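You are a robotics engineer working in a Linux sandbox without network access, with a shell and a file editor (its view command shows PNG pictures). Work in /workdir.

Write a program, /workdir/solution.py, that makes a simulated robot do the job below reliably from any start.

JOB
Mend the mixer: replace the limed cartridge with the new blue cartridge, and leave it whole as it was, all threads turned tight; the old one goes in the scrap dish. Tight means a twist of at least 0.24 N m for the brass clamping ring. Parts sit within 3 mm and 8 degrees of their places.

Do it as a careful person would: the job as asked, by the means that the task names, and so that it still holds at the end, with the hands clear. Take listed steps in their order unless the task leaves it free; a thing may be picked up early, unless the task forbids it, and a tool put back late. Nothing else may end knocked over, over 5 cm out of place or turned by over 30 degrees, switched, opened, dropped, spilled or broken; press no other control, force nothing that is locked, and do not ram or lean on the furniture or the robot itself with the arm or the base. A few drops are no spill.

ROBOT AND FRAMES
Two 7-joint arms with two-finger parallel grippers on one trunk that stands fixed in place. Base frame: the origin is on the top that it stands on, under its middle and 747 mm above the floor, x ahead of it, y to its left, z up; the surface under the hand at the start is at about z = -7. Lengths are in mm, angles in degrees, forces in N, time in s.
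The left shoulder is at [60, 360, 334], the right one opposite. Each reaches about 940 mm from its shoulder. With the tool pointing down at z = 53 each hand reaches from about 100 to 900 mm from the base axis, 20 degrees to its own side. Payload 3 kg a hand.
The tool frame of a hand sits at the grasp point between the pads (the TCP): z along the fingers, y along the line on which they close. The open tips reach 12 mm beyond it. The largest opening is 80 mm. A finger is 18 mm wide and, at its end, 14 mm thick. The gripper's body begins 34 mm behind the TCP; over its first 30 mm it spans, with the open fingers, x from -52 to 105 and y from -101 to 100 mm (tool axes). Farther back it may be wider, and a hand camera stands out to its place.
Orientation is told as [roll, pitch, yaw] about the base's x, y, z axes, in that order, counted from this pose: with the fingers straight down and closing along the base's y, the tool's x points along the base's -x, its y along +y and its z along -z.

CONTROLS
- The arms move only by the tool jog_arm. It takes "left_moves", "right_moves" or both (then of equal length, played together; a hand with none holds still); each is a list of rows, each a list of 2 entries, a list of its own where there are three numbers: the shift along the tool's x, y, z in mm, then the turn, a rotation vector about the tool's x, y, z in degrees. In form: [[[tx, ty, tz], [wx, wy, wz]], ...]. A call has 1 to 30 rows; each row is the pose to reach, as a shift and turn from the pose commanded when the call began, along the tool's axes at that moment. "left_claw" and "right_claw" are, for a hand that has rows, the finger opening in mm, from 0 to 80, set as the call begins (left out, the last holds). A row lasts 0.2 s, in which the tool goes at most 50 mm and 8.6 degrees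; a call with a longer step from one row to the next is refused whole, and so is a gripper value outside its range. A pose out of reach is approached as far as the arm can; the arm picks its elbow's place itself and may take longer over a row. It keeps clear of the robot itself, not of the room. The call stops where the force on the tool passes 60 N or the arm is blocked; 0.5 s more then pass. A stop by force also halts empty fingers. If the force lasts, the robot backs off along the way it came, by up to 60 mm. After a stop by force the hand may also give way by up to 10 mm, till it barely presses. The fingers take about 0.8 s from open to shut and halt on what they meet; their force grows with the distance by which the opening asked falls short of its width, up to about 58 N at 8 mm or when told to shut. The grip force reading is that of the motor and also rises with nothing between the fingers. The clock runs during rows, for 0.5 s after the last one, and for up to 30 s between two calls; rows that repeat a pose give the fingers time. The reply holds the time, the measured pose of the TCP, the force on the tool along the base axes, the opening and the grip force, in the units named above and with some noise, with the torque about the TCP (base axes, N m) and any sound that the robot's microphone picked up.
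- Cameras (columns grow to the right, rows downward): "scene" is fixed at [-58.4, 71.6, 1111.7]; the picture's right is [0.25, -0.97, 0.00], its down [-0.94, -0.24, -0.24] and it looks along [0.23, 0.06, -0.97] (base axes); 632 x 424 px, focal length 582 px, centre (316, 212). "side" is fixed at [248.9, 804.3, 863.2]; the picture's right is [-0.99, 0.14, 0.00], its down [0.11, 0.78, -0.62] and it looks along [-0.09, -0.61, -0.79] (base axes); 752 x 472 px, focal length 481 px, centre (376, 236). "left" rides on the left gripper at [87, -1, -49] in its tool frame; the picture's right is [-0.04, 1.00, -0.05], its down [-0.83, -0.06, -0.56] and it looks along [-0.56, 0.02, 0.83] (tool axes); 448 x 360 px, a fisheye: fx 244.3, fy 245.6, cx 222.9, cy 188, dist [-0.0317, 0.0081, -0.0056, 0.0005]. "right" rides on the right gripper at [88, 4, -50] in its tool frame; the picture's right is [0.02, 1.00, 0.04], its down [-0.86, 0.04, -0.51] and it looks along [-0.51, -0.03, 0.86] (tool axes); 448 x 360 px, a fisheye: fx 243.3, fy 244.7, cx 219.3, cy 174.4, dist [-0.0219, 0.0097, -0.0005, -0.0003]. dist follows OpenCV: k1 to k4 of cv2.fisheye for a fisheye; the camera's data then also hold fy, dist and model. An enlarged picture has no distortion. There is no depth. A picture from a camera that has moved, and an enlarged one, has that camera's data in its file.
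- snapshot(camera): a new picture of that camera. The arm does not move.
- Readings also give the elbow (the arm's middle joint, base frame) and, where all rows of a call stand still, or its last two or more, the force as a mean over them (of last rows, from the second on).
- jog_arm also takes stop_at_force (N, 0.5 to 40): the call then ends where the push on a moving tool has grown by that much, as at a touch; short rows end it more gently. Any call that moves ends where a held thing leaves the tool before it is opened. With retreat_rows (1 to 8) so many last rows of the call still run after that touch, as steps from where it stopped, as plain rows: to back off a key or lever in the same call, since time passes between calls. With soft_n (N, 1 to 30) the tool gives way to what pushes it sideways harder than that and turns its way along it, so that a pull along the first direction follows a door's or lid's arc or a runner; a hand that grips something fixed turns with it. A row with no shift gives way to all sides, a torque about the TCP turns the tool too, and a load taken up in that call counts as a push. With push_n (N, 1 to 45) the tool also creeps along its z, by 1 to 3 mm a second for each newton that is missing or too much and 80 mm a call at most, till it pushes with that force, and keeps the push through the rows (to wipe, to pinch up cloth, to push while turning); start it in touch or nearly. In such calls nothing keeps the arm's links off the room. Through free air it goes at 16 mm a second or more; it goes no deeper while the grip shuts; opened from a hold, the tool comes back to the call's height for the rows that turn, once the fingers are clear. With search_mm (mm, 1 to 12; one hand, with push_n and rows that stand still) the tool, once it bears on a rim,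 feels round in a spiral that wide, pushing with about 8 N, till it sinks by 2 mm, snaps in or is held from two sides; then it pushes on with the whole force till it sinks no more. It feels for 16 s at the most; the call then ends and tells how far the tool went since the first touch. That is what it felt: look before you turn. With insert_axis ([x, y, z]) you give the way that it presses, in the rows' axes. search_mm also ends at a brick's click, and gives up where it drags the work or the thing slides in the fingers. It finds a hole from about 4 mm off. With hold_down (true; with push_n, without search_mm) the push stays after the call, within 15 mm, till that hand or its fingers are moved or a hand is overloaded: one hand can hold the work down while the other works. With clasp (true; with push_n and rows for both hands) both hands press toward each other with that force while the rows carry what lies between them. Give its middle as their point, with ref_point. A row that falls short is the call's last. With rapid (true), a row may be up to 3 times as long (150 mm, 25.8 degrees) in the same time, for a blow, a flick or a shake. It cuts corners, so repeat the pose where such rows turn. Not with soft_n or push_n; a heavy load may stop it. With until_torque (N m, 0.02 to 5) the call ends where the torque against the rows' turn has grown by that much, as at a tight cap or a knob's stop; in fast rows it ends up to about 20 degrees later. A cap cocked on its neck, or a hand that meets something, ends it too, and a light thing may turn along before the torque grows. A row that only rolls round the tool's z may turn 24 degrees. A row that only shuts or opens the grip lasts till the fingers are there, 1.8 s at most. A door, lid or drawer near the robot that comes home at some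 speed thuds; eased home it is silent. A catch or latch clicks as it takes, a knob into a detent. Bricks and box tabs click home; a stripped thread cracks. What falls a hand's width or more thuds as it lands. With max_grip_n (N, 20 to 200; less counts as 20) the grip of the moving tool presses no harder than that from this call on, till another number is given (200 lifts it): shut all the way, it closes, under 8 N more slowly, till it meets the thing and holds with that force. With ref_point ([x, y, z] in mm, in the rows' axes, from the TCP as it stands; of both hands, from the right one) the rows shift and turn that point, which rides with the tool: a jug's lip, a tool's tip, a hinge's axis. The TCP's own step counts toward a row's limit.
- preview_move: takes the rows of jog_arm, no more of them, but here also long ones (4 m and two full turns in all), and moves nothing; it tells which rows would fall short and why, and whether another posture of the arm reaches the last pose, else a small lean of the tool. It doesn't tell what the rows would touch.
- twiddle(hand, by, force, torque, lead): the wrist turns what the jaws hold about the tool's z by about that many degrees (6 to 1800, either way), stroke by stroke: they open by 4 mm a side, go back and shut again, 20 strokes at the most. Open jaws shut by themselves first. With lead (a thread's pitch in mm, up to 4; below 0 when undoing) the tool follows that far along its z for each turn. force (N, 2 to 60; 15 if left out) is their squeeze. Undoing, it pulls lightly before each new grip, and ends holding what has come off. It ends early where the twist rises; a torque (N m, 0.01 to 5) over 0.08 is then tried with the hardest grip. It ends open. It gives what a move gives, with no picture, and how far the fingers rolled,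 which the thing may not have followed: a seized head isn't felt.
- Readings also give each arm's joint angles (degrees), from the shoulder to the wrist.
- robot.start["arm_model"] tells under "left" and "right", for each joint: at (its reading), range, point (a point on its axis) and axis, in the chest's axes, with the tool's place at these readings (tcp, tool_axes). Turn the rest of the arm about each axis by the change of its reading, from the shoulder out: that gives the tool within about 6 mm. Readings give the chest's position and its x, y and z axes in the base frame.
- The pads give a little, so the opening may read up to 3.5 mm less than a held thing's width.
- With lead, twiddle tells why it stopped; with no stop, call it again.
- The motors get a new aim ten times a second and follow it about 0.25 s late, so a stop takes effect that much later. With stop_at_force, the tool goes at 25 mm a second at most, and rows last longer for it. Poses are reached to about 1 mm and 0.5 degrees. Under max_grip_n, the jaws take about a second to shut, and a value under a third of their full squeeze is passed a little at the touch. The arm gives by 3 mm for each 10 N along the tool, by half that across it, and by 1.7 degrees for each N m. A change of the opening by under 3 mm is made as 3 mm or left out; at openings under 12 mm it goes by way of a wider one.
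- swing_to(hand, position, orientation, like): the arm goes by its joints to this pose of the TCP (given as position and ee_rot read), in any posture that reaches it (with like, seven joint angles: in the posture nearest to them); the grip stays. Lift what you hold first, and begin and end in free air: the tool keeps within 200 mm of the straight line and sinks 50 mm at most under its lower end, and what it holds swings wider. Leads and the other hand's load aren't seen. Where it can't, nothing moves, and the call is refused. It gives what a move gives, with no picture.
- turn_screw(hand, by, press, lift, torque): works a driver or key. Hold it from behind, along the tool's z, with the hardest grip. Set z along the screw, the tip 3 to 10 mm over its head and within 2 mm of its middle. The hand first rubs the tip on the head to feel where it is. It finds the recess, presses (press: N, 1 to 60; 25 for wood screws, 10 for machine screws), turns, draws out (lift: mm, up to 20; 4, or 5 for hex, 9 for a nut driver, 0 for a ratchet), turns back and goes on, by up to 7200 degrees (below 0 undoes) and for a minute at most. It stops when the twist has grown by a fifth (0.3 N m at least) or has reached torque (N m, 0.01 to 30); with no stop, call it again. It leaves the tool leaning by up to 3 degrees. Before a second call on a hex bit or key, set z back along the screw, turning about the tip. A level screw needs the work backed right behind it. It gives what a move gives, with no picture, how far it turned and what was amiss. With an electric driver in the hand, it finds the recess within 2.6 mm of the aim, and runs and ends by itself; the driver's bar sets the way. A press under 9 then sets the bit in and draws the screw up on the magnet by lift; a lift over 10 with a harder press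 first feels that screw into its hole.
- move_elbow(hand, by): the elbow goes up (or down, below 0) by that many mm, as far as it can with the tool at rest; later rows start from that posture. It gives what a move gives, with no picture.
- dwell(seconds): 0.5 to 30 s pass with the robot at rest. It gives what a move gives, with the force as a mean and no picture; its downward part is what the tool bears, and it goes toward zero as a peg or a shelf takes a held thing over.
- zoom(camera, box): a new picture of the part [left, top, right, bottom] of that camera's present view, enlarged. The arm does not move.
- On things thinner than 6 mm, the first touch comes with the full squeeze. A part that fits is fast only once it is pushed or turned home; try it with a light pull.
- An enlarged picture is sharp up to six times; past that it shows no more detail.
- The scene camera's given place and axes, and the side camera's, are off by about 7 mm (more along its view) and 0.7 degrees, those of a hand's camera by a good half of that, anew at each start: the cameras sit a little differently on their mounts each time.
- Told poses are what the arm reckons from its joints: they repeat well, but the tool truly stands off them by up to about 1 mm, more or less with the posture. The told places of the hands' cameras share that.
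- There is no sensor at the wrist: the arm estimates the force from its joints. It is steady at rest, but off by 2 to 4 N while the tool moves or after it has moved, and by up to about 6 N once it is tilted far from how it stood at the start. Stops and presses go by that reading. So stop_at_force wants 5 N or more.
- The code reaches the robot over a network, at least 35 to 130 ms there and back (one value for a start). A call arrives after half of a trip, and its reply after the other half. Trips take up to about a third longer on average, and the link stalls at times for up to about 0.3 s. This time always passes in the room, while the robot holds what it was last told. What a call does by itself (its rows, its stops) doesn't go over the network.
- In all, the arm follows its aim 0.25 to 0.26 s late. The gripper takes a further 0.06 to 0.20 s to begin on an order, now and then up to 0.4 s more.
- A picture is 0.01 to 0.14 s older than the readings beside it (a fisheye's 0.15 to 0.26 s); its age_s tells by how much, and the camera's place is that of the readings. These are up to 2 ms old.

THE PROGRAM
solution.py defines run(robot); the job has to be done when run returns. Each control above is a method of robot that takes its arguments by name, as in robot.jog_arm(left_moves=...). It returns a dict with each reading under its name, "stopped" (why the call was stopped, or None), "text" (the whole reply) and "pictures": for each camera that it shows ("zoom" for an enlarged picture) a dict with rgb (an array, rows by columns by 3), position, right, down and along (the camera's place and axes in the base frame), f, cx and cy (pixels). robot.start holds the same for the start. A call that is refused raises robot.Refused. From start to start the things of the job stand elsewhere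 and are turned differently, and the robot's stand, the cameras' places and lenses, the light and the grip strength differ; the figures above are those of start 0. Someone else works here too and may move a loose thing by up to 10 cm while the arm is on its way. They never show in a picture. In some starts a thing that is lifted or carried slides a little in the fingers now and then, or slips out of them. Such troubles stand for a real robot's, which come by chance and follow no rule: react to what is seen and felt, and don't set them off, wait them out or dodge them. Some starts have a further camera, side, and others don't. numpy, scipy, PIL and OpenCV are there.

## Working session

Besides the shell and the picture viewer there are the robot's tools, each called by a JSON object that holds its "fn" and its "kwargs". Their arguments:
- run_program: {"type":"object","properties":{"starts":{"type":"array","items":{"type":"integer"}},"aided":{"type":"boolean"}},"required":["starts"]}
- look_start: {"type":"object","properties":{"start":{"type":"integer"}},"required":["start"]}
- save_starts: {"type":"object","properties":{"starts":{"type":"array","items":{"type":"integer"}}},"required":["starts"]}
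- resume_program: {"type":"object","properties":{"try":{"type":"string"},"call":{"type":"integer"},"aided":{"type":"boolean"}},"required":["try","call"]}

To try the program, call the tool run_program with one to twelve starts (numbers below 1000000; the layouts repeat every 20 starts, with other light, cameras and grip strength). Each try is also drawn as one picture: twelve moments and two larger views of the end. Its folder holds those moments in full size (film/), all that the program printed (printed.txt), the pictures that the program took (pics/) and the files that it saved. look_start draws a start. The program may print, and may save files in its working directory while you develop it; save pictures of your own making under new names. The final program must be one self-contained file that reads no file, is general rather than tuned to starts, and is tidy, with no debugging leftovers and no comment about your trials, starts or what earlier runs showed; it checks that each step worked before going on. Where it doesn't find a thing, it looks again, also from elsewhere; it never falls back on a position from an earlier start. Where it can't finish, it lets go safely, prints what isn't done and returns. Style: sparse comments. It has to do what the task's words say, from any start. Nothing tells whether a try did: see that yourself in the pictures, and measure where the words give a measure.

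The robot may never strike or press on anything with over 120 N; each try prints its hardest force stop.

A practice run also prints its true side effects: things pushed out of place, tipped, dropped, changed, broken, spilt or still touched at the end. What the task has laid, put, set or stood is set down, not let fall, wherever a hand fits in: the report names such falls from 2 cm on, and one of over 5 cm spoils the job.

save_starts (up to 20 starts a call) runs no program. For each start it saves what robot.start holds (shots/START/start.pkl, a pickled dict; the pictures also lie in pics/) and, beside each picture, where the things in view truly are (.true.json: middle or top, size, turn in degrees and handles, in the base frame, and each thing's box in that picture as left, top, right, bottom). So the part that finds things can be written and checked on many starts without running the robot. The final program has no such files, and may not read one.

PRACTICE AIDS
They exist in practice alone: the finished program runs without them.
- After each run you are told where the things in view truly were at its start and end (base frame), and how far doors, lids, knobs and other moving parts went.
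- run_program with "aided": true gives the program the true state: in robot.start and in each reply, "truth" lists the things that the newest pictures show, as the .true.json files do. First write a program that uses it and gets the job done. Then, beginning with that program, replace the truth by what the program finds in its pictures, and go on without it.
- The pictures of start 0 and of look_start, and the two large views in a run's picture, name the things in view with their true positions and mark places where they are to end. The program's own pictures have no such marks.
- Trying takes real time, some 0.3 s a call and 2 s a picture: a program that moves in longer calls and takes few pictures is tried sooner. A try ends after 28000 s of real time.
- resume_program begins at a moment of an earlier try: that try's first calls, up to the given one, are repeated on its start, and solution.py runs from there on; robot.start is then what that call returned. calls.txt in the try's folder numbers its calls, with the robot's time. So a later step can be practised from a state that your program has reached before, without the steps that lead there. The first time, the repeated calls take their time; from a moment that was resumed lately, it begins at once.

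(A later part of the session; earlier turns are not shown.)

```bash
cd /workdir; cat src/c_marks.py src/d_shapes.py src/e_bench.py
```

```text
# The red and the blue mark on the lever's cap: distance from the axis, half width, half length.
MARK = (3.62, 2.64, 4.2)


def mark_shapes(offsets, handle, scale, soft):
    across, along = offsets @ toward(handle - 90) / scale, offsets @ toward(handle) / scale

    def band(t, half):
        return 0.5 - 0.5 * np.tanh((np.abs(t) - half) / soft)

    return [band(across - sign * MARK[0], MARK[1]) * band(along, MARK[2]) for sign in (1, -1)]


def warmth(rgb):
    return (rgb[..., 0] - rgb[..., 2]) / (rgb.sum(-1) + 40.0)


def find_marks(view, centre, half, scale=1.0):
    """Best match of the cap's marks at the height of centre: score, place, the handle's heading."""
    points = grid(centre, half + 11, 1.0)
    rgb, seen = view.sample(points, view.smoothed(centre, 0.4))
    image = (warmth(rgb) * seen).astype(np.float32)
    spread = np.sqrt(np.maximum(cv2.blur(image ** 2, (23, 23)) - cv2.blur(image, (23, 23)) ** 2, 0) + 0.012 ** 2)
    best = (0.0, centre, 0.0)
    for handle in range(0, 360, 15):
        red, blue = mark_shapes(grid(np.zeros(3), 11, 1.0), handle, scale, 1.0)
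        pattern = ((red - blue) / (red - blue).std() / red.size).astype(np.float32)
        match = (cv2.filter2D(image, -1, pattern) / spread)[11:-11, 11:-11]
        row, column = np.unravel_index(match.argmax(), match.shape)
        if match[row, column] > best[0]:
            best = (float(match[row, column]), points[row + 11, column + 11], float(handle))
    return best


def fit_marks(view, centre, handle, scale):
    """Middles of the red and the blue mark, at the height of centre."""
    points = grid(centre, 11, 0.25)
    rgb = view.sample(points, view.smoothed(centre, 0.25))[0]
    tint = (rgb[..., 0] - rgb[..., 2]).ravel()
    offsets = (points - centre).reshape(-1, 3)

    def misfit(x):
        red, blue = mark_shapes(offsets - [x[0], x[1], 0], x[2], x[3], 0.5)
        basis = np.column_stack([red, blue, np.ones_like(red), offsets[:, :2]])
        return basis @ np.linalg.lstsq(basis, tint, rcond=None)[0] - tint

    x = least_squares(misfit, [0, 0, handle, scale], x_scale=[1, 1, 10, 0.1], max_nfev=25).x
    across = MARK[0] * x[3] * toward(x[2] - 90)
    return centre + [x[0], x[1], 0] + np.array([across, -across])


def solve_mount(told, sightings, cap, handle, height_error=20.0):
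    """Adjust the camera's mount to views of the marks: mount, cap, handle, scale, and each view's misfit."""
    def mount_of(x):
        return told[0] + x[:3], turn(x[3:6]) @ told[1]

    def misfit(x):
        across = MARK[0] * x[10] * toward(x[9] - 90)
        marks = x[6:9] + np.array([across, -across])
        errors = [(view.mounted(mount_of(x)).project(marks) - uv) / view.pixels_per_mm(cap) for view, uv in sightings]
        return np.r_[np.ravel(errors) / 0.2, x[:3] / 4.0, x[3:6] / 0.4, (x[6:9] - cap) / [20, 20, height_error]]

    fit = least_squares(misfit, np.r_[np.zeros(6), cap, handle, 1.0])
    errors = 0.2 * np.abs(fit.fun[:-9]).reshape(-1, 4).max(1)
    return mount_of(fit.x), fit.x[6:9], fit.x[9], fit.x[10], errors


Fit = namedtuple('Fit', 'foot axes support')


class Shape:
    """A turned part. Its outer profile, its bore and the circles that show as edges are (radius, height) from
    the foot up; straight edges are (x, y, z) of both ends and the radius of their rounding."""

    def __init__(self, profile, bore, rims, lines=()):
        self.profile, self.bore, self.rims, self.lines = (np.array(a, float) for a in (profile, bore, rims, lines))
        self.radius, self.height = self.profile.max(0)

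    def scaled(self, scale):
        return Shape(*(a * scale for a in (self.profile, self.bore, self.rims, self.lines)))

    def plain(self):
        return Shape(self.profile, self.bore, self.rims)

    def lowest(self, axes):
        """Height of the lowest point over the foot."""
        return (self.profile @ [-length(axes[:2, 2]), axes[2, 2]]).min()

    def surface(self, foot, axes):
        local = [r * toward(a) + h * UP for r, h in self.profile for a in range(0, 360, 30)]
        local += [point for line in self.lines[:3] for point in spaced(line[:3], line[3:6])[::3]]
        return foot + np.array(local) @ axes.T

    def turned_edges(self, eye_r, eye_h):
        """Points and normals of the rims and of the silhouette, for an eye in the x-z plane."""
        def circle(r, h, faces=None):
            angle = np.linspace(0, 2 * np.pi, int(14 + 1.6 * r), endpoint=False)
            if faces is not None:
                facing = [out * (eye_r * np.cos(angle) - r) + up * (eye_h - h) for up, out in faces]
                angle = angle[facing[0] * facing[1] < 0]
            radial = np.column_stack([np.cos(angle), np.sin(angle), 0 * angle])
            points = r * radial + h * UP
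            return points, unit(np.cross(np.cross(UP, radial), [eye_r, 0, eye_h] - points))

        slopes = unit(np.diff(self.profile, axis=0)) * [-1, 1]
        for r, h in self.rims:
            yield circle(r, h)
        for k, (r, h) in enumerate(self.profile[1:-1]):
            if length(self.rims - (r, h)).min() > 1:
                yield circle(r, h, slopes[k:k + 2])
        for a, b, (up, out) in zip(self.profile, self.profile[1:], slopes):
            cos = (out * a[0] - up * (eye_h - a[1])) / (out * eye_r + 1e-9)
            if abs(cos) < 1:
                r, h = spaced(a, b).T
                for sin in np.sqrt(1 - cos ** 2) * np.array([1, -1]):
                    yield np.column_stack([r * cos, r * sin, h]), np.tile([out * cos, out * sin, up], (len(r), 1))

    def outline(self, foot, axes, eye):
        """Points on the edges that are seen from eye, and the direction across the edge at each."""
        eye = (eye - foot) @ axes
        to_eye = turn(-heading(eye) * UP)
        edges = [(p @ to_eye, n @ to_eye) for p, n in self.turned_edges(length(eye[:2]), eye[2])]
        for line in self.lines:
            points = spaced(line[:3], line[3:6])
            normal = unit(np.cross(line[3:6] - line[:3], eye - line[:3]))
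            normal *= np.copysign(1, normal[:2] @ points.mean(0)[:2])
            edges.append((points + line[6] * normal, np.tile(normal, (len(points), 1))))
        points, normals = map(np.vstack, zip(*edges))
        rays = points[:, None] + unit(eye - points)[:, None] * np.geomspace(1, 110, 30)[:, None]
        r, h = length(rays[..., :2]), rays[..., 2]
        wall, bore = (np.interp(h, side[:, 1], side[:, 0], left=0, right=0) for side in (self.profile, self.bore))
        seen = ((r > wall - 0.25) | (r < bore + 0.25)).all(1)
        return foot + points[seen] @ axes.T, normals[seen] @ axes.T


def spaced(a, b):
    count = int(np.ceil(length(b - a) / 2.5))
    return a + (np.arange(count)[:, None] + 0.5) / count * (b - a)


def rectangle(x0, x1, y0, y1, z, rounding=0.0):
    corners = [(x0, y0, z), (x1, y0, z), (x1, y1, z), (x0, y1, z)]
    return [(*a, *b, rounding) for a, b in zip(corners, corners[1:] + corners)]


LEVER = Shape([(20.1, 0), (20.1, 23.6), (19.3, 25.3), (18.3, 26.3), (17, 26.6)], [(4.8, 0), (4.8, 18)],
              [(4.8, 0), (20.1, 0), (20.1, 18.6)],
              rectangle(22, 83.5, -5.4, 5.4, 24.1, 3)[:3]
              + rectangle(-4.2, 4.2, 1, 6.25, 26.8) + rectangle(-4.2, 4.2, -6.25, -1, 26.8))
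SHROUD = Shape([(25.3, 0), (25.3, 12), (24.8, 16.3), (22.6, 20), (19, 23), (15, 24.2), (11.2, 24.5)],
               [(22.2, 0), (22.2, 20.4), (11.2, 20.5), (11.2, 24.5)], [(22.2, 0), (25.3, 0), (11.2, 20.5), (11.2, 24.5)])
RING = Shape([(21.4, 0), (21.4, 13.3)], [(17.8, 0), (17.8, 9.6), (9.8, 9.7), (9.8, 13.3)],
             [(17.8, 0), (21.4, 0), (21.3, 13.3), (9.8, 9.7), (9.8, 13.3)])
CARTRIDGE = Shape([(12.9, 0), (12.9, 37.2), (9.1, 37.3), (9.1, 47), (4.6, 47.1), (4.6, 75.3), (3.7, 76.5)], [(0, 0)],
                  [(12.9, 1), (12.9, 6.2), (12.9, 37.2), (9.1, 47), (4.6, 47.2), (3.7, 76.5)])


def edge_maps(view, point, slack):
    """For eight directions, how clear an edge lies across that direction within slack mm of each pixel."""
    scale = view.pixels_per_mm(point)
    image = np.sqrt(view.smoothed(point, 0.3))
    gain = max(0.3 * scale, 0.8) / 8
    gx, gy = (cv2.Sobel(image, cv2.CV_32F, *order) * gain for order in ((1, 0), (0, 1)))
    slope = np.array([length(gx * np.cos(a) + gy * np.sin(a)) for a in np.arange(8) * np.pi / 8], np.float32)
    edge = np.maximum(slope - 1.5 * np.roll(slope, 4, 0), 0)
    edge /= edge + 0.2
    size = max(1, round(slack * scale))
    disc = cv2.getStructuringElement(cv2.MORPH_ELLIPSE, (size | 1, size | 1))
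    near = np.array([cv2.GaussianBlur(cv2.dilate(e, disc), (0, 0), size / 3) for e in edge])
    return near - 0.5 * np.array([cv2.blur(e, (6 * size + 9, 6 * size + 9)) for e in near])


def match(view, maps, shape, feet, axes):
    """How well the picture's edges bear out the shape at each of some feet that lie near each other."""
    middle = feet.mean(0)
    points, normals = shape.outline(middle, axes, view.eye)
    along = view.project(points + 0.1 * np.cross(normals, unit(points - view.eye))) - view.project(points)
    bins = np.round(np.arctan2(along[:, 0], -along[:, 1]) * 8 / np.pi).astype(int) % 8
    uv = view.project(points + (feet - middle)[:, None])
    seen = view.inside(uv)
    u, v = np.moveaxis(np.round(uv * seen[..., None]).astype(int), -1, 0)
    return (maps[bins, v, u] * seen).sum(1) / max(len(points), 1)


def nearest_edges(view, image, points, normals, span):
    """For each point of an outline, how far along its normal the picture has an edge, and how clear that is."""
    ticks = np.linspace(-1.5 * span, 1.5 * span, 41)
    lines = points[:, None] + normals[:, None] * ticks[:, None]
    gap = normals[:, None] * max(0.35, 1.2 / view.pixels_per_mm(points[0]))
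    aside = 0.6 * np.cross(normals, unit(points - view.eye))[:, None]
    step = length(sum(sign * view.sample(lines + k * aside + sign * gap, image)[0] for k in (-1, 0, 1) for sign in (1, -1))) / 3
    peak = np.pad((step[:, 1:-1] > step[:, 2:]) & (step[:, 1:-1] >= step[:, :-2]), ((0, 0), (1, 1)))
    clear = peak * step ** 2 / (step ** 2 + 0.3 ** 2 + 0.15 * step.max(1, keepdims=True) ** 2)
    best = (clear * np.exp(-0.5 * (ticks / span) ** 2)).argmax(1)
    return ticks[best], clear[np.arange(len(best)), best]


def refine(views, shape, foot, axes, shifts, tilts, floor=-np.inf):
    """Pulls the outline onto the pictures' edges; shifts and tilts are the likely errors of the pose, as vectors."""
    shifts, tilts = np.reshape(shifts, (-1, 3)), np.radians(np.reshape(tilts, (-1, 3)))
    images = [np.sqrt(view.smoothed(foot, 0.2)) for view in views]
    x = np.zeros(len(shifts) + len(tilts))
    for span in np.geomspace(3.0, 1.0, 6):
        middle, found = foot + axes[:, 2] * shape.height / 2, []
        for view, image in zip(views, images):
            points, normals = shape.outline(foot, axes, view.eye)
            seen = view.inside(view.project(points)) & ~view.behind_hand(points) & (points[:, 2] > floor)
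            points, normals = points[seen], normals[seen]
            if len(points) >= 12:
                rates = np.hstack([normals @ shifts.T, np.cross(points - middle, normals) @ tilts.T])
                found.append((rates, *nearest_edges(view, image, points, normals, span)))
        if not found:
            return Fit(foot, axes, 0.0)
        jacobian, offset, weight = map(np.concatenate, zip(*found))
        change = np.zeros(len(x))
        for _ in range(4):
            trust = 6.0 * weight / (1 + ((offset - jacobian @ change) / (0.35 * span)) ** 2) ** 2
            change = np.linalg.solve(jacobian.T * trust @ jacobian + np.eye(len(x)), jacobian.T @ (trust * offset) - x)
        x += change
        axes = turn(np.degrees(change[len(shifts):] @ tilts)) @ axes
        foot = middle + change[:len(shifts)] @ shifts - axes[:, 2] * shape.height / 2
    return Fit(foot, axes, float(np.mean(weight * np.exp(-0.5 * ((offset - jacobian @ change) / 0.3) ** 2))))


def best_places(views, maps, shape, candidates, count):
    """The likeliest poses among candidates, each a set of feet with axes."""
    poses = []
    for feet, axes in candidates:
        if len(feet):
            scores = sum(match(view, edges, shape, feet, axes) for view, edges in zip(views, maps))
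            poses.append((scores.max(), feet[scores.argmax()], axes))
    return [pose[1:] for pose in sorted(poses, key=lambda pose: -pose[0])[:count]]


def find_shape(views, shape, place, level, floor, possible):
    """The best fit of a shape near a place; standing on the table is tried first."""
    spins = [turn(angle * UP) for angle in range(0, 360, 6 if len(shape.lines) else 360)]
    maps = [edge_maps(view, place, 4) for view in views]
    standing = Fit(place, np.eye(3), 0.0)
    if place[2] < level + 70:
        feet = grid(at_height(place, level), 30, 3).reshape(-1, 3)
        (foot, axes), = best_places(views, maps, shape, [(feet, spin) for spin in spins], 1)
        standing = refine(views, shape, foot, axes, np.diag([5, 5, 0.5]), 5 * UP)
        flipped = refine(views, shape, standing.foot + shape.height * UP, axes * [1, -1, -1], np.diag([5, 5, 0.5]), 5 * UP)
        if standing.support > max(0.45, flipped.support):
            return standing
    middles = np.vstack([grid(at_height(place, z), 32, 4).reshape(-1, 3)
                         for z in np.arange(max(level + 6, place[2] - 32), place[2] + 25, 4)])
    candidates, fits = [], []
    for tilt in range(0, 181, 18):
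        for bearing in np.linspace(0, 360, 1 + int(23 * np.sin(np.radians(tilt))), endpoint=False):
            axes = turn(tilt * toward(bearing))
            feet = middles - axes[:, 2] * shape.height / 2
            gap = feet[:, 2] + shape.lowest(axes) - level
            candidates.append((feet[(gap > -3) & ((gap < 28) | (place[2] > level + 70))], axes))
    for foot, axes in best_places(views, maps, shape.plain(), candidates, 10):
        foot, axes, _ = refine(views, shape.plain(), foot, axes, 5 * np.eye(3), 10 * np.eye(3), floor)
        (foot, axes), = best_places(views, maps, shape, [(foot[None], axes @ spin) for spin in spins], 1)
        fits.append(refine(views, shape, foot, axes, 5 * np.eye(3), 10 * np.eye(3), floor))
    fits = [fit if possible(shape.surface(*fit[:2])) else fit._replace(support=0.0) for fit in (standing, *fits)]
    return max(fits, key=lambda fit: fit.support + 0.06 * (fit is standing))


def find_held(view, shape, foot, axes):
    """The fit of a part between the fingers, and how far its outline is from where it should be."""
    p, R = view.tool
    shifts, tilts = R.T * [[1.0], [0.5], [1.0]], R.T * [[0.3], [2.0], [2.0]]
    slides = grid(np.zeros(3), 10, 2).reshape(-1, 3)[:, [0, 2, 1]] @ R.T
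    tips = [turn(angle * R[:, 1]) for angle in range(-24, 25, 4)]
    guesses = best_places([view], [edge_maps(view, p, 2)], shape, [(p + tip @ (foot - p) + slides, tip @ axes) for tip in tips], 3)
    best = refine([view], shape, foot, axes, shifts, tilts)
    for guess in guesses:
        fit = refine([view], shape, *guess, shifts, tilts)
        if fit.support > best.support + 0.07:
            best = fit
    points, normals = shape.plain().outline(foot, axes, view.eye)
    moved = ((best.foot + (points - foot) @ axes @ best.axes.T - points) * normals).sum(1)
    slide = np.sqrt(np.mean(moved ** 2)) if best.support > 0.33 else 0.0
    dbg('  hold', round(shape.radius), (best.foot + best.axes @ axes.T @ (p - foot) - p) @ R, rotvec_of(best.axes @ axes.T) @ R, round(best.support, 2), round(slide, 1))
    return best, slide

def tints(view, points, blur):
    """Red and blue against green, as logarithms, and which of the points are in sight."""
    rgb, seen = view.sample(points, view.smoothed(points.mean((0, 1)), blur))
    logs = np.log(rgb + 5.0)
    return logs[..., ::2] - logs[..., 1:2], seen & ~view.behind_hand(points)


def wood_tint(view, level):
    tint, seen = tints(view, grid((320, -30, level), 230, 6), 2)
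    return np.median(tint[seen], 0)


def find_blue(views, level):
    """Places of small blue things on the table, the likeliest first."""
    points = grid((300, 0, level + 25), 420, 3)
    votes, counts = 0.0, 0.5
    for view in views:
        tint, seen = tints(view, points, 2)
        blue = np.maximum(tint[..., 1] - tint[..., 0], 0).astype(np.float32)
        spot = cv2.morphologyEx(cv2.blur(blue, (7, 7)), cv2.MORPH_TOPHAT, np.ones((17, 17)))
        votes, counts = votes + cv2.blur(spot, (3, 3)) * seen, counts + seen
    return peaks(votes / counts, points, level)


def is_blue(views, point):
    return np.median([warmth(view.sample(grid(point, 4, 2))[0]) for view in views]) < -0.12


def find_changes(before, after, level, known):
    """Places away from the known ones where something other than the dish has appeared, the likeliest first."""
    points = grid((300, 0, level + 14), 420, 3)
    changes = []
    for pair in zip(before, after):
        old, new = (view.sample(points, np.log(view.smoothed(points[0, 0], 1) + 15))[0] for view in pair)
        change = length(new - old - cv2.blur(new - old, (41, 41)))
        oddness = length(new - cv2.medianBlur((40 * new).astype(np.uint8), 35) / 40)
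        tint, seen = tints(pair[1], points, 2)
        red = (tint - wood_tint(pair[1], level) > [0.2, 0]).all(-1)
        changes.append(cv2.blur(np.minimum(change, oddness) * seen * ~red, (9, 9)))
    votes = np.median(changes, 0) + 0.3 * np.max(changes, 0)
    for place in known:
        votes[length((points - place)[..., :2]) < 34] = 0
    return peaks(votes, points, level)


def peaks(votes, points, level):
    places = []
    while len(places) < 6 and votes.max() > 0.1:
        places.append(at_height(points[np.unravel_index(votes.argmax(), votes.shape)], level))
        votes = votes * (length((points - places[-1])[..., :2]) > 45)
    return places


def find_dish(view, level):
    """Corners of the red dish's rim, or None."""
    points = grid((300, 0, level + 18), 450, 3)
    tint, seen = tints(view, points, 2)
    redness = seen * (tint[..., 0] - wood_tint(view, level)[0])
    for least in (0.3, 0.2, 0.45):
        red = cv2.morphologyEx((redness > least).astype(np.uint8), cv2.MORPH_OPEN, np.ones((3, 3)))
        for contour in cv2.findContours(red, cv2.RETR_EXTERNAL, cv2.CHAIN_APPROX_SIMPLE)[0]:
            box = cv2.minAreaRect(contour)
            short, long = 3 * np.sort(box[1])
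            if 82 < short < 120 and 110 < long < 155 and 9 * cv2.contourArea(contour) > 0.75 * short * long:
                return points[0, 0] + 3 * cv2.boxPoints(box) @ np.eye(2, 3)
    return None


def find_lug(views, foot, axes, scale):
    """Angle of a cartridge's white lug about its axis, from axes' x, and how clearly it shows."""
    angles = np.radians(np.arange(360.0))[:, None]
    radial = np.cos(angles) * axes[:, 0] + np.sin(angles) * axes[:, 1]
    aside = np.cross(axes[:, 2], radial)
    total, weights = 0.0, 0.05
    for view in views:
        white = np.log(view.smoothed(foot, 0.3).min(-1) + 20)

        def patch(out, across):
            spots = [foot + scale * (r * radial + a * aside + h * axes[:, 2]) for r in out for a in across for h in (31, 33, 35)]
            return view.sample(np.stack(spots, 1), white)[0].mean(1)

        contrast = patch((14, 15.3), (-1.8, -0.9, 0, 0.9, 1.8)) - patch((13.5,), (-4.5, -3.5, 3.5, 4.5))
        facing = np.maximum(radial @ unit(view.eye - foot), 0) ** 2
        total, weights = total + facing * contrast, weights + facing
    score = total / weights
    near = wrap(np.arange(360.0) - score.argmax())
    crest = np.maximum(score - 0.6 * score.max(), 0) * (np.abs(near) < 15) + 1e-9
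    return score.argmax() + crest @ near / crest.sum(), score.max()


class Bench:
    """Where the table top is bare."""
    CELL = 5.0

    def __init__(self, views, level):
        self.points = grid((300, 0, level), 500, self.CELL)
        bare = 0
        for view in views:
            tint, seen = tints(view, self.points, 3)
            wood = wood_tint(view, level)
            depth = np.clip(tint @ wood / (wood @ wood + 1e-9), 1, 1.6)
            bare = bare + (seen & (length(tint - depth[..., None] * wood) < 0.125))
        taken = cv2.morphologyEx((bare < 2).astype(np.uint8), cv2.MORPH_OPEN, np.ones((3, 3)))
        self.taken = cv2.morphologyEx(taken, cv2.MORPH_CLOSE, np.ones((5, 5))) > 0

    def distance_to(self, cells):
        return self.CELL * cv2.distanceTransform((~cells).astype(np.uint8), cv2.DIST_L2, 5)

    def distance_from(self, place):
        return length((self.points - place)[..., :2])

    def forget(self, place, radius):
        self.taken &= self.distance_from(place) > radius

    def occupy(self, place, radius):
        self.taken |= self.distance_from(place) < radius

    def tall(self):
        """Wide things ahead of the robot, such as the leaflet."""
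        wide = cv2.morphologyEx(self.taken.astype(np.uint8), cv2.MORPH_OPEN, np.ones((13, 13)))
        return self.taken & (cv2.dilate(wide, np.ones((9, 9))) > 0) & (self.points[..., 0] > 230)

    def obstacles(self):
        edges = (self.tall() & (self.distance_to(~self.tall()) < 20))[::3, ::3]
        points = self.points[::3, ::3]
        return np.vstack([points[self.taken[::3, ::3]] + 20 * UP] + [points[edges] + z * UP for z in range(50, 300, 60)])
```

```bash
cd /workdir; cat src/f_scene.py src/g_eyes.py
```

```text
@dataclass(eq=False)
class Part:
    """A part of the mixer. Its axes: x to the handle or lug, z from the foot up."""
    name: str
    shape: Shape
    seat: np.ndarray
    grip: float
    width: float
    foot: np.ndarray
    axes: np.ndarray
    fitted: bool = True
    lost: bool = False

    @property
    def middle(self):
        return self.foot + self.axes[:, 2] * self.shape.height / 2

    @property
    def tilt(self):
        return length(swing(UP, self.axes[:, 2]))

    @property
    def fallen(self):
        return self.tilt > 45

    @property
    def inverted(self):
        return self.tilt > 135

    @property
    def slender(self):
        return self.shape.height > 2 * self.shape.radius

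    def surface(self):
        return self.shape.surface(self.foot, self.axes)


# The tool's pose in a part's frame, and the part's width there.
Hold = namedtuple('Hold', 'p R width')


def upright(front):
    return turn(front * UP)


def tool_pose(hold, foot, axes):
    return foot + axes @ hold.p, axes @ hold.R


def tip_height(p, R, opening):
    return p[2] + TIPS * R[2, 2] - 9 * abs(R[2, 0]) - (opening / 2 + 15) * abs(R[2, 1])


def hand_height(p, R):
    return p[2] + (HAND_CORNERS @ R[2]).min()


def among(pose, poses):
    return any(length(pose[0] - p) < 25 and np.trace(pose[1].T @ R) > 2.93 for p, R in poses)


def box_distance(points, low, high):
    return length(np.maximum(0, np.maximum(np.array(low) - points, points - high))).min()


def column(foot, radius, height):
    return [foot + radius * toward(a) + z * UP for a in range(0, 360, 30) for z in np.arange(height, 0, -25)]


class Scene:
    """What is known of the mixer, its parts and the table."""
    # Heights over the table in the whole mixer, at scale 1.
    CAP, STEM_TOP, NECK_TOP = 168.0, 159.5, 118.5
    LUG_DEPTH = 7.0
    PLATE = np.array([45.0, 66.0, 22.0])

    def __init__(self, cap, front, scale, arms):
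        self.front, self.scale = front, scale
        self.level = cap[2] - self.CAP * scale
        self.base = at_height(cap, self.level)
        self.bench = self.rim = None

        def part(name, shape, seat, grip, width):
            seat = self.over_base(seat)
            return Part(name, shape.scaled(scale), seat, grip, width * scale, seat, upright(front))

        deepest = self.STEM_TOP * scale - PALM + 2
        self.lever = part('lever', LEVER, 141, 16 * scale, 40.2)
        self.shroud = part('shroud', SHROUD, 109, max(deepest - 109 * scale, TIPS + 4.5), 49.5)
        self.ring = part('ring', RING, 111, max(deepest - 111 * scale, TIPS + 4.5), 42.2)
        self.old = part('limed cartridge', CARTRIDGE, 83, 46 * scale + TIPS + 3, 9.1)
        self.new = part('blue cartridge', CARTRIDGE, 83, 46 * scale + TIPS + 3, 9.1)
        self.new.fitted = False
        self.parts = [self.lever, self.shroud, self.ring, self.old, self.new]
        spout = [column(self.base + scale * out * toward(front), 11, 105 * scale) for out in range(35, 120, 20)]
        plate = self.base + scale * np.array(list(product(*(np.linspace(-half, half, 13) for half in self.PLATE[:2]),
                                                          self.PLATE[2:]))) @ upright(front).T
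        self.fixtures = np.vstack([*spout, plate, column(self.base, 25 * scale, 110 * scale)])
        self.own_body = np.vstack([column(np.zeros(3), 30, 600), column(np.zeros(3), 62, 115),
                                   *(column(arm.shoulder, 70, 400) for arm in arms)])

    def over_base(self, height):
        return self.base + height * self.scale * UP

    @property
    def dish(self):
        return at_height(self.rim.mean(0), self.level)

    def possible(self, points):
        """Whether the points keep out of the mixer's body and its plate."""
        local = (points - self.base) @ upright(self.front) / self.scale
        r, z = length(local[:, :2]), local[:, 2]
        return not np.any((np.abs(local) < self.PLATE - 5).all(1) | (r < 21) & (z < np.where(r < 16, 78, 108)))

    def ground(self, part):
        return max(self.level, part.foot[2] + part.shape.lowest(part.axes))

    def in_dish(self, part):
        outline = self.rim[:, :2].astype(np.float32)
        within = all(cv2.pointPolygonTest(outline, tuple(point[:2]), True) > -3 for point in part.surface())
        return within and self.ground(part) < self.level + 8

    def on_mixer(self, place):
        return length((place - self.base)[:2]) < 28 and place[2] > self.level + 70

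    def obstacles(self, but=None):
        parts = [part.surface() for part in self.parts if part is not but]
        rim = np.vstack([spaced(self.rim[k - 1], self.rim[k])[::3] for k in range(4)])
        return np.vstack([self.fixtures, self.bench.obstacles(), rim + 3 * UP, rim + 6 * unit(self.dish - rim) + 5 * UP, *parts])

    def clearance(self, arm, p, R, opening, obstacles):
        """The least distance from hand and wrist to the obstacle points; the fingers need half of it."""
        local = (obstacles - p) @ R
        local[:, 1] = np.abs(local[:, 1])
        pads = local - [0, opening / 2, 0]
        fingers = min(box_distance(pads, (-9, -opening, -10), (9, 15, TIPS)), box_distance(pads, (-11, 10, -PALM), (11, 26, -12)))
        wrist = p - WRIST * R[:, 2] + 88 * unit(np.cross(np.cross(R[:, 2], (arm.shoulder - p) * [1, 1, 0]), R[:, 2]))
        forearm = wrist + 85 * toward(heading(wrist - arm.shoulder) + 90)
        return min(cdist([wrist, forearm], obstacles).min() - 55, wrist[2] - self.level - 70, 2 * fingers,
                   *(box_distance(local, *box) - 2 for box in HAND_BOXES))

    def strain(self, arm, p, R, opening, obstacles):
        """How unfit a pose of the hand is: near to things, to the table, to the wrist's limits or to those of reach."""
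        if self.on_mixer(p):
            obstacles = obstacles[length((obstacles - self.base)[:, :2]) > 135]
        headroom = hand_height(p, R) - self.level
        room = headroom > 3 and tip_height(p, R, opening) > self.level - 3 and self.clearance(arm, p, R, opening, obstacles)
        if room < 2:
            return np.inf
        reach = length((p - WRIST * R[:, 2] - arm.shoulder)[:2])
        own_room = self.clearance(arm, p, R, opening, self.own_body)
        return (max(0, 25 - room) ** 2 / 4 + 2 * max(0, 12 - headroom) + 1.5 * max(0, 20 - own_room)
                + max(0, abs(arm.polar(p, R)[3]) - 110) + max(0, 300 - reach, reach - 700) / 2)

    def free_spot(self, part, arms):
        """A place on the bare table with room for the hands, near the mixer."""
        bench = self.bench
        lacks = [50 - bench.distance_to(bench.taken), 170 - bench.distance_to(bench.tall()), 250 - bench.points[..., 0]]
        lacks += [abs(bench.distance_from(arm.shoulder) - 500) - 160 for arm in arms]
        things = [(self.base, 165), (self.dish, 135)]
        things += [(other.foot, 135 if other.slender else 110) for other in self.parts if other is not part]
        if part is self.lever:
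            things += [(place - 70 * toward(self.front), gap - 25) for place, gap in things]
        else:
            things.append((self.lever.foot + 70 * self.lever.axes[:, 0], 90))
        lacks += [gap - bench.distance_from(place) for place, gap in things]
        cost = bench.distance_from(self.base) + 8 * np.maximum(lacks, 0).sum(0)
        obstacles = self.obstacles(part)
        for spot in bench.points.reshape(-1, 3)[np.argsort(cost, axis=None)[:4000:4]]:
            poses = [(spot + part.grip * UP, down(self.front + yaw)) for yaw in (0, 180)]
            if all(any(self.strain(arm, *pose, 75, obstacles) < 30 for pose in poses) for arm in arms):
                return spot
        raise Trouble('there is no free place on the table')


class Eyes:
    """Moves the hand about and finds things with its camera."""

    def __init__(self, robot):
        self.robot = robot
        self.right, self.left = Arm(robot, 'right'), Arm(robot, 'left')
        self.arm = self.right
        self.scene = self.first_views = None
        self.held = self.hold = None
        self.failed_grips = []

    @staticmethod
    def park(arm):
        arm.go(np.array([400.0, 450.0 * arm.side, 590.0]), down(0), over=460)

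    def change_to(self, arm):
        idle, self.arm = self.arm, arm
        if idle is not arm:
            self.park(idle)

    def travel(self, p, R, claw=None, within=3.0):
        """Moves the hand, high enough to pass over everything on the way."""
        arm, scene, obstacles = self.arm, self.scene, self.scene.obstacles(self.held)
        obstacles = obstacles[obstacles[:, 2] < 310]

        def blocked(q, Q):
            if self.held:
                local = (obstacles - q) @ Q @ self.hold.R.T + self.hold.p
                r = self.held.shape.radius
                if box_distance(local, (-r, -r, 0), (4.5 * r if self.held is scene.lever else r, r, self.held.shape.height)) < 12:
                    return True
            return scene.clearance(arm, q, Q, max(claw or 0, arm.width), obstacles) < 15 or length(obstacles - q).min() < 35

        over = max(p[2], arm.p[2])
        while over < 380 and any(blocked(*pose) for pose in arm.route(p, R, over, 15) if pose[0][2] > over - 1):
            over += 15
        arm.go(p, R, over, claw, 25.0 if self.held else 40.0, within)

    def overviews(self):
        """Wide pictures of the table from three places."""
        for place, yaw in (((240, -120, 430), 20), ((400, -40, 420), 10), ((300, 170, 420), 55)):
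            self.arm.go(np.array(place, float), down(yaw, 22), over=400, claw=None if self.held else 80)
            yield self.arm.snapshot()

    def scene_view(self):
        return View(self.robot.snapshot(camera='scene')['pictures']['scene'])

    def survey(self):
        for arm in (self.left, self.right):
            self.park(arm)
        middle, fixed = np.array([270.0, 60.0, 155.0]), self.scene_view()
        found = [find_marks(View(enlarge(self.robot, 'scene', fixed, middle, 500)), middle, 260)]
        views = []
        for view in self.overviews():
            views.append(view)
            if max(score for score, *_ in found) < 0.85:
                below = at_height(view.eye, middle[2])
                found.append(find_marks(self.arm.look(below, 400), below, 220))
        score, cap, _ = max(found, key=lambda f: f[0])
        if score < 0.7:
            raise Trouble('the mixer is not in sight')
        scene = Scene(*self.measure_mixer(cap), (self.right, self.left))
        self.first_views = [view.mounted(self.arm.mount) for view in views]
        dishes = [dish for view in views + [fixed] if (dish := find_dish(view, scene.level)) is not None]
        blues = [blue for blue in find_blue(views, scene.level) if length(blue - scene.base) > 45]
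        if not dishes or not blues:
            raise Trouble('the scrap dish or the blue cartridge is not in sight')
        scene.bench, scene.rim, scene.new.foot = Bench(views + [fixed], scene.level), dishes[0], blues[0]
        for place, radius in ((scene.base, 115), (scene.dish, 88), (scene.new.foot, 40)):
            scene.bench.forget(place, radius)
        self.scene = scene

    def measure_mixer(self, cap):
        """Finds the cap, the handle's heading, the mixer's size and the camera's true mount from the cap's marks."""
        arm, sightings, scale = self.arm, [], 1.0
        for wrist, pitch, roll, offset in ((15, 0, 0, (0, 0, 130)), (-100, 15, 0, (10, 30, 90)), (-100, 0, 0, (0, 0, 50)),
                                           (-45, 0, 15, (0, -30, 60)), (15, 0, -15, (-15, 25, 50)),
                                           (80, 15, 0, (0, 0, 45)), (80, 0, 0, (20, 40, 70)), (0, 0, 0, (0, 0, 45))):
            R = down(arm.mid_yaw(cap) + wrist, pitch, roll)
            if not arm.reaches((cap - R @ offset, R), over=None):
                continue
            arm.go(cap - R @ offset, R)
            half = 45 if len(sightings) < 2 else 15
            view = arm.look(cap, 2 * half + 30)
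            score, place, front = find_marks(view, cap, half, scale)
            if score > 0.72:
                sightings.append((view, view.project(fit_marks(view, place, front, scale))))
                arm.mount, cap, front, scale, errors = solve_mount(arm.told_mount, sightings, place, front)
        if len(sightings) < 5 or errors.max() > 1.0:
            arm.mount = arm.told_mount
            raise Trouble("the mixer's place cannot be measured")
        arm.go(cap + (TIPS + 8) * UP, down(arm.mid_yaw(cap)), claw=0)
        if not arm.touches(cap + (TIPS - 8) * UP, arm.aim[1], 6, 1.0):
            raise Trouble("the mixer's cap cannot be felt")
        felt = at_height(cap, arm.p[2] - TIPS)
        arm.shift(40 * UP)
        dbg('cap0', cap, round(scale, 3), 'felt', round(felt[2], 1))
        arm.mount, cap, front, scale, errors = solve_mount(arm.told_mount, sightings, felt, front, 0.2)
        dbg('cap', cap, round(front, 1), round(scale, 3), errors.max().round(2), len(sightings))
        return cap, front, scale

    def look_round(self, point, count, but):
        """Pictures of a point from several sides."""
        arm, obstacles = self.arm, self.scene.obstacles(but)
        arm.relax()
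        options = []
        for bearing in range(0, 360, 30):
            sight = unit(0.62 * toward(bearing) + UP)
            screened = length(np.cross(obstacles - point, sight))[(obstacles - point) @ sight > 10].min(initial=99)
            for (askew, pitch), farther in product(((0, 0), (0, 20), (40, 10), (-40, 10), (180, 45)), (0, 170)):
                R = down(bearing + 180 + askew, pitch)
                p = point + (240 + farther) * sight - R @ arm.mount[0]
                cost = (self.scene.strain(arm, p, R, 80, obstacles) + 2 * max(0, 35 - screened)
                        + (abs(askew) + pitch) / 8 + farther / 2)
                options.append((cost + abs(arm.polar(p, R)[3] - arm.polar(*arm.aim)[3]) / 30, bearing, p, R))
        views, bearings, apart = [], [], 360 / count
        for tries in range(1, 50):
            options.sort(key=lambda o: o[0] + sum(max(0, apart - abs(wrap(o[1] - b))) for b in bearings) / 1.5)
            cost, bearing, p, R = options.pop(0)
            if tries % 7 == 0:
                arm.relax()
            if cost < np.inf and arm.reaches((p, R), over=p[2]):
                with suppress(OutOfReach):
                    self.travel(p, R, 80)
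                    views.append(arm.look(point, 130))
                    bearings.append(bearing)
            if len(views) == count:
                break
        return views

    def likely_places(self, part):
        """Where the part was last known, then where the table differs from how it first looked."""
        scene = self.scene
        if not part.lost:
            yield part.middle
        views = list(self.overviews())
        known = [other.middle for other in scene.parts if other is not part and not other.fitted]
        known += list(scene.bench.points[::4, ::4][scene.bench.tall()[::4, ::4]])
        if part is not scene.lever:
            known += [scene.lever.middle + out * scene.lever.axes[:, 0] for out in (40, 75)]
        places = find_blue(views, scene.level)[:1] if part is scene.new else []
        for place in places + find_changes(self.first_views, views, scene.level, known):
            if length(place - scene.base) > 25:
                yield place + 22 * UP
        yield scene.over_base(135)
        yield from (scene.over_base(30) + 45 * toward(scene.front + side) for side in range(30, 360, 60))

    def locate(self, part):
        """Finds a loose part, however it lies; False if its lug does not show clearly."""
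        scene = self.scene
        for k, place in enumerate(self.likely_places(part)):
            views = self.look_round(place, 4 if part is scene.new else 3, part)
            if len(views) < 2:
                continue
            floor = scene.over_base(scene.NECK_TOP)[2] if scene.on_mixer(place) and part.slender else -np.inf
            foot, axes, support = find_shape(views, part.shape, place, scene.level, floor, scene.possible)
            dbg('locate', part.name, foot, axes[:, 2], foot - part.foot, round(support, 2))
            middle = foot + axes[:, 2] * part.shape.height / 2
            twin = any(length(middle - other.middle) < 12 and not other.fitted for other in scene.parts if other is not part)
            mistaken = part.slender and is_blue(views, foot + 21 * axes[:, 2]) != (part is scene.new)
            if support > (0.39 if k or part.lost else 0.36) and not twin and (scene.on_mixer(middle) or not mistaken):
                break
        else:
            raise Trouble(f'the {part.name} is not to be found')
        if part is scene.new and axes[2, 2] > 0.9 and not part.lost:
            scene.bench.forget(middle, 45)
        if part is not scene.lever:
            axes = turn(swing(UP, axes[:, 2])) @ upright(heading(part.axes[:, 0] if axes[2, 2] > 0.9 else axes[:, 2]))
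        lug, contrast = find_lug(views, foot, axes, scene.scale) if part is scene.new and axes[2, 2] > 0.9 else (0, 1)
        dbg('lug', round(wrap(heading(axes[:, 0]) + lug + 90), 1), round(contrast, 2)) if lug else 0
        part.foot, part.axes, part.lost = foot, axes @ upright(lug), False
        return contrast > 0.28

    def locate_dish(self):
        scene = self.scene
        for view in chain([self.arm.snapshot()], self.overviews()):
            dish = find_dish(view, scene.level)
            if dish is not None:
                dbg('dish', dish.mean(0), dish.mean(0) - scene.dish)
                scene.rim = dish
                return
        raise Trouble('the scrap dish is not to be found')
```

```bash
cd /workdir; cat src/h_hands.py
```

```text
class Hands(Eyes):
    """Takes, carries and sets down the parts."""
    ROOM = 14

    def grips(self, part, square):
        """Cost, point between the pads, tool axes and width of the ways to grip a part, in its own frame."""
        def across(cost, height, width, spins, leans, back=0):
            for spin, lean in product(spins, {sign * lean for lean in leans for sign in (1, -1)}):
                R = down(spin + 180, lean)
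                yield cost + abs(wrap(spin)) / 40, Hold((height + min(abs(lean), 30) / 12) * UP - back * R[:, 2], R, width)

        scale, lever = self.scene.scale, part is self.scene.lever
        leans = (0,) if square else (0, 25, 40, 60)
        spins = (0, 180) if 25 < part.tilt < 135 else range(15, 360, 30)
        if lever and not part.inverted:
            spins = (90, 270) if part.fallen else (0, 180) if square else (0, 30, 150, 180, 210, 330)
        if not part.fallen:
            yield from across(0, part.grip, part.width, spins, leans)
            if part.slender:
                yield from across(18, part.grip + 9, part.width, spins, leans)
        elif part.slender:
            yield from across(0, part.grip, part.width, spins, range(24, 103, 6), 2)
            yield from across(30, 16, 2 * part.shape.radius, spins, range(66, 181, 6))
            for lean, side in product((*range(-36, 37, 9), 50, -50), (UP, -UP)):
                R = np.column_stack([np.cross(side, toward(lean)), side, toward(lean)])
                yield 50, Hold(23.5 * scale * UP - (TIPS + 4.8 * scale) * R[:, 2], R, 47 * scale)
        else:
            leans = range(120, 181, 20) if part.inverted else range(66, 130, 6)
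            yield from across(0, 2, part.width, spins, leans, 4)
        if lever and not square:
            for out, roll, spin, lean in product((50, 74), range(0, 360, 90), (0, 180), (-25, 0, 25, 45)):
                point, width = np.array([out, 0, 24]) * scale, (6 if roll % 180 else 16) * scale
                yield 40 + out / 4, Hold(point, turn(roll * toward(0)) @ down(spin, lean), width)

    def can_pass_on(self, part, hold):
        """Whether the hold leaves the top of the part free for the other hand."""
        return not part.slender and hold.R[2, 2] > 0.7 and (part is not self.scene.lever or abs(hold.R[0, 1]) > 0.9)

    def holds(self, part, square):
        """The grips with their costs, raised where the hand would meet the ground."""
        ground = self.scene.ground(part)
        for cost, hold in self.grips(part, square):
            p, R = tool_pose(hold, part.foot, part.axes)
            rise = max(0, ground + 1.5 - tip_height(p, R, hold.width + self.ROOM), self.scene.level + 4 - hand_height(p, R))
            if rise < 9:
                cost += 100 * (part.inverted and not self.can_pass_on(part, hold))
                yield cost + length(swing(-UP, R[:, 2])) / 3 + rise, hold._replace(p=hold.p + rise * part.axes[2])

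    def plan(self, part, goals, square=False, worst=np.inf):
        """A hold on the part that the hand can take both here and at one of the goal poses, or None."""
        arm, scene, obstacles = self.arm, self.scene, self.scene.obstacles(part)
        options, too_far = [], []
        for cost, hold in self.holds(part, square):
            here = tool_pose(hold, part.foot, part.axes)
            cost += scene.strain(arm, *here, hold.width + self.ROOM, obstacles)
            cost += 250 * sum(length(here[0] - p) < 15 and abs(here[1][:, 1] @ R[:, 1]) > 0.8 for p, R in self.failed_grips)
            if cost < worst:
                options += [(cost + self.awkwardness(hold, goal, obstacles), hold, here, tool_pose(hold, *goal)) for goal in goals]

        def in_reach(*stops):
            if arm.reaches(*((p - 10 * UP, R) for p, R in stops)):
                return True
            too_far.append(stops[-1])
            return False

        arm.relax()
        for cost, hold, here, there in sorted(options, key=lambda option: option[0]):
            if cost < worst and not (among(here, too_far) or among(there, too_far)) and in_reach(here) and in_reach(here, there):
                dbg('plan', part.name, round(cost), 'slants', [round(length(swing(-UP, x[1][:, 2]))) for x in (here, there)], 'tilt', round(length(swing(UP, there[1] @ hold.R[2]))), there[0].round(), hold.p.round())
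                return hold
        return None

    def awkwardness(self, hold, goal, obstacles):
        tilt = length(swing(UP, goal[1][:, 2]))
        return 2 * tilt + self.scene.strain(self.arm, *tool_pose(hold, *goal), hold.width + 20, obstacles)

    def easiest(self, goals):
        """Of some poses for the held part, the one that suits the hand best."""
        arm, obstacles = self.arm, self.scene.obstacles(self.held)

        def cost(foot, axes):
            roll = abs(arm.polar(*tool_pose(self.hold, foot, axes))[3] - arm.polar(*arm.aim)[3])
            return self.awkwardness(self.hold, (foot + 3 * UP, axes), obstacles) + roll / 30

        ranked = sorted(((cost(*goal), goal) for goal in goals), key=lambda option: option[0])
        for _ in range(2):
            for price, goal in ranked:
                if price < np.inf and arm.reaches(tool_pose(self.hold, *goal)):
                    return goal
            arm.relax()
        raise Trouble(f'the {self.held.name} cannot be brought to its place')

    def close(self, part, width, squeeze=70):
        arm = self.arm
        arm.wait(2, 0, max_grip_n=squeeze)
        if abs(arm.width - width) > 3:
            raise Trouble(f'the fingers have missed the {part.name}')
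        part.foot = part.foot + (arm.p - arm.aim[0]) @ arm.R[:, 1] * arm.R[:, 1]
        self.note_hold(part)

    def note_hold(self, part):
        arm = self.arm
        self.held, self.hold = part, Hold(part.axes.T @ (arm.p - part.foot), part.axes.T @ arm.R, arm.width)

    def open(self, room=20):
        arm, width = self.arm, self.arm.width
        for _ in range(3):
            arm.wait(1, width + room)
            if arm.width > min(width + room / 2, 75):
                self.held = None
                return
        raise Trouble('the fingers do not open')

    def take(self, part, hold):
        arm = self.arm
        p, R = tool_pose(hold, part.foot, part.axes)
        back = UP if part.fallen else part.axes[:, 2]
        self.travel(p + 55 * back, R, hold.width + self.ROOM)
        if arm is self.right and not self.scene.on_mixer(part.middle):
            fit = refine([arm.look(part.middle, 100)], part.shape, part.foot, part.axes, np.diag([2, 2, 0.3]), UP)
            dbg('  still', part.name, fit.foot - part.foot, round(fit.support, 2))
            if fit.support < 0.3 or length(fit.foot - part.foot) > 2.5:
                raise Trouble(f'the {part.name} has moved')
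        self.failed_grips.append((p, R))
        if arm.touches(p + 4 * back, R, 12, 5):
            raise Trouble(f'something is in the way of the {part.name}')
        arm.go(p, R, within=0.8)
        self.close(part, hold.width)
        self.failed_grips.clear()

    def held_pose(self):
        axes = self.arm.R @ self.hold.R.T
        return self.arm.p - axes @ self.hold.p, axes

    def feel_hold(self):
        if abs(self.arm.width - self.hold.width) > 3 or 'left the tool' in str(self.arm.stopped):
            raise Trouble(f'the {self.held.name} has slipped from the fingers')

    def check_hold(self):
        """Looks whether the part has slid in the fingers, and allows for it; returns by how much."""
        arm, part = self.arm, self.held
        self.feel_hold()
        part.foot, part.axes = self.held_pose()
        if arm is self.left:
            return 0.0
        (foot, axes, _), slide = find_held(arm.look(part.middle, 90), part.shape, part.foot, part.axes)
        if slide > 1.15:
            part.foot, part.axes = foot, axes
            self.note_hold(part)
        return slide

    def carry(self, foot, axes, within=3.0):
        self.travel(*tool_pose(self.hold, foot, axes), within=within)
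        if self.check_hold() > 1.15:
            self.arm.go(*tool_pose(self.hold, foot, axes), step=10, within=within)

    def lower(self, height, force=7.0):
        """Lowers the held part till it bears; returns how far its foot is then above that height."""
        arm, (p, R) = self.arm, self.arm.aim
        p = at_height(p, height + arm.p[2] - self.held_pose()[0][2])
        if arm.p[2] < p[2] + 12 or not arm.touches(p + 9 * UP, R, force + 3, 5):
            arm.touches(p - (4 + 0.4 * force) * UP, R, force, 1.2)
        self.feel_hold()
        return arm.p[2] - p[2]

    def let_go(self):
        part = self.held
        part.foot, part.axes = self.held_pose()
        self.open()
        if not (part.slender or part.tilt > 8 or self.scene.on_mixer(part.middle)):
            self.rub_off()
        if part is self.scene.lever and part.tilt > 8:
            self.arm.shift(-35 * self.arm.R[:, 2], 8)
        self.arm.shift(55 * UP)

    def rub_off(self):
        """The open hand cannot sink if the part clings to a finger; it then rubs the part off on the table."""
        arm, p, R = self.arm, self.arm.p, self.arm.R
        for depth, sway in ((3.5, 0), (4, 4), (6, 4), (8, 4), (8, 4)):
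            arm.rock(p - depth * UP, R, sway)
            if arm.p[2] < p[2] - 1.6:
                return
            dbg('  clings', depth, arm.p - p)

    def set_down(self, goals):
        foot, axes = self.easiest(goals)
        self.carry(foot + 30 * UP, axes)
        short = self.lower(foot[2])
        dbg('  set', round(short, 1))
        if short > 6:
            self.scene.bench.occupy(foot, 20)
            raise Trouble(f'something is under the {self.held.name}')
        self.let_go()

    def resting(self, part, spot):
        """Poses in which to let go of the part at a place; from the small tilts it tips upright."""
        scene, lever = self.scene, part is self.scene.lever
        tilts = (0,)
        if part.slender and part.fallen:
            tilts = (90, -90) if part is scene.old else (0, 90, -90)
        elif part.fallen:
            tilts = (180,) if part.inverted else (20, -20, 35, -35, 90, -90)
        fronts = [scene.front] if lever and not part.fallen else range(0, 360, 30)
        turns = [upright(front) @ turn(tilt * toward(0 if lever else 90)) for tilt in tilts for front in fronts]
        return [(spot - at_height(axes[:, 2] * part.shape.height / 2, part.shape.lowest(axes)), axes) for axes in turns]

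    def aside(self, part):
        return self.resting(part, self.scene.free_spot(part, {self.arm, self.right}))

    def turn_over(self):
        """The left hand takes the part, held by its foot, from the other end and stands it on the table."""
        giver, taker, part = self.right, self.left, self.held
        spin = 0 if part is self.scene.lever else heading(self.hold.R[:, 1])
        for roll, flip in product((0, 30, -30, 60, -60, 90, -90, 120, -120, 150, -150, 180), (0, 180)):
            meeting = np.array([520.0, 0.0, 470.0]), turn(-90 * toward(0)) @ upright(90 + roll - heading(self.hold.R[:, 0]))
            hold = Hold(part.grip * UP, down(spin + flip), part.width)
            if giver.reaches(tool_pose(self.hold, *meeting), over=470) and taker.reaches(tool_pose(hold, *meeting), over=None):
                break
        else:
            raise Trouble('the hands cannot meet')
        self.carry(*meeting, 0.7)
        p, R = tool_pose(hold, *self.held_pose())
        taker.go(p - 110 * R[:, 2], R, claw=hold.width + 20)
        if not taker.touches(p - 4 * R[:, 2], R, 10, 5):
            taker.go(p, R, within=0.8)
            taker.wait(2, 0, max_grip_n=70)
        taken = abs(taker.width - hold.width) < 3
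        leaver = giver if taken else taker
        leaver.wait(2, leaver.width + 20)
        leaver.shift(-110 * leaver.R[:, 2])
        self.park(leaver)
        if not taken:
            raise Trouble(f'the left hand has missed the {part.name}')
        self.arm, self.hold, part.axes = taker, hold._replace(width=taker.width), upright(0)
        taker.go(p, down(taker.mid_yaw(p)), step=20)
        self.set_down(self.aside(part))
        self.change_to(giver)

    def entry(self, part):
        """Where the part's foot is just clear of the mixer."""
        scene = self.scene
        return scene.over_base(scene.NECK_TOP if part.slender else scene.STEM_TOP) + 16 * UP

    def lift_clear(self):
        part = self.held
        part.fitted = False
        rise = (self.entry(part) - self.held_pose()[0])[2] if self.scene.on_mixer(part.middle) else 20
        if not self.arm.shift(rise * UP, 8):
            raise Trouble(f'the {part.name} does not come up')
        self.check_hold()

    def recover(self):
        """Sets down what is still held, notes what is lost, and takes the hands clear."""
        arm, part = self.arm, self.held
        self.park(self.left if arm is self.right else self.right)
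        if part:
            part.foot, part.axes = self.held_pose()
            if not part.fitted and abs(arm.width - self.hold.width) < 3:
                with suppress(Trouble):
                    self.lift_clear()
                    self.set_down(self.aside(part))
            part.lost = self.held is part and not part.fitted
        self.held = None
        if arm.width > 3:
            self.open(20 if part else 6)
        arm.shift(max(60, 240 - arm.p[2]) * UP * (arm.p[2] < 300), 20)
        self.change_to(self.right)
```

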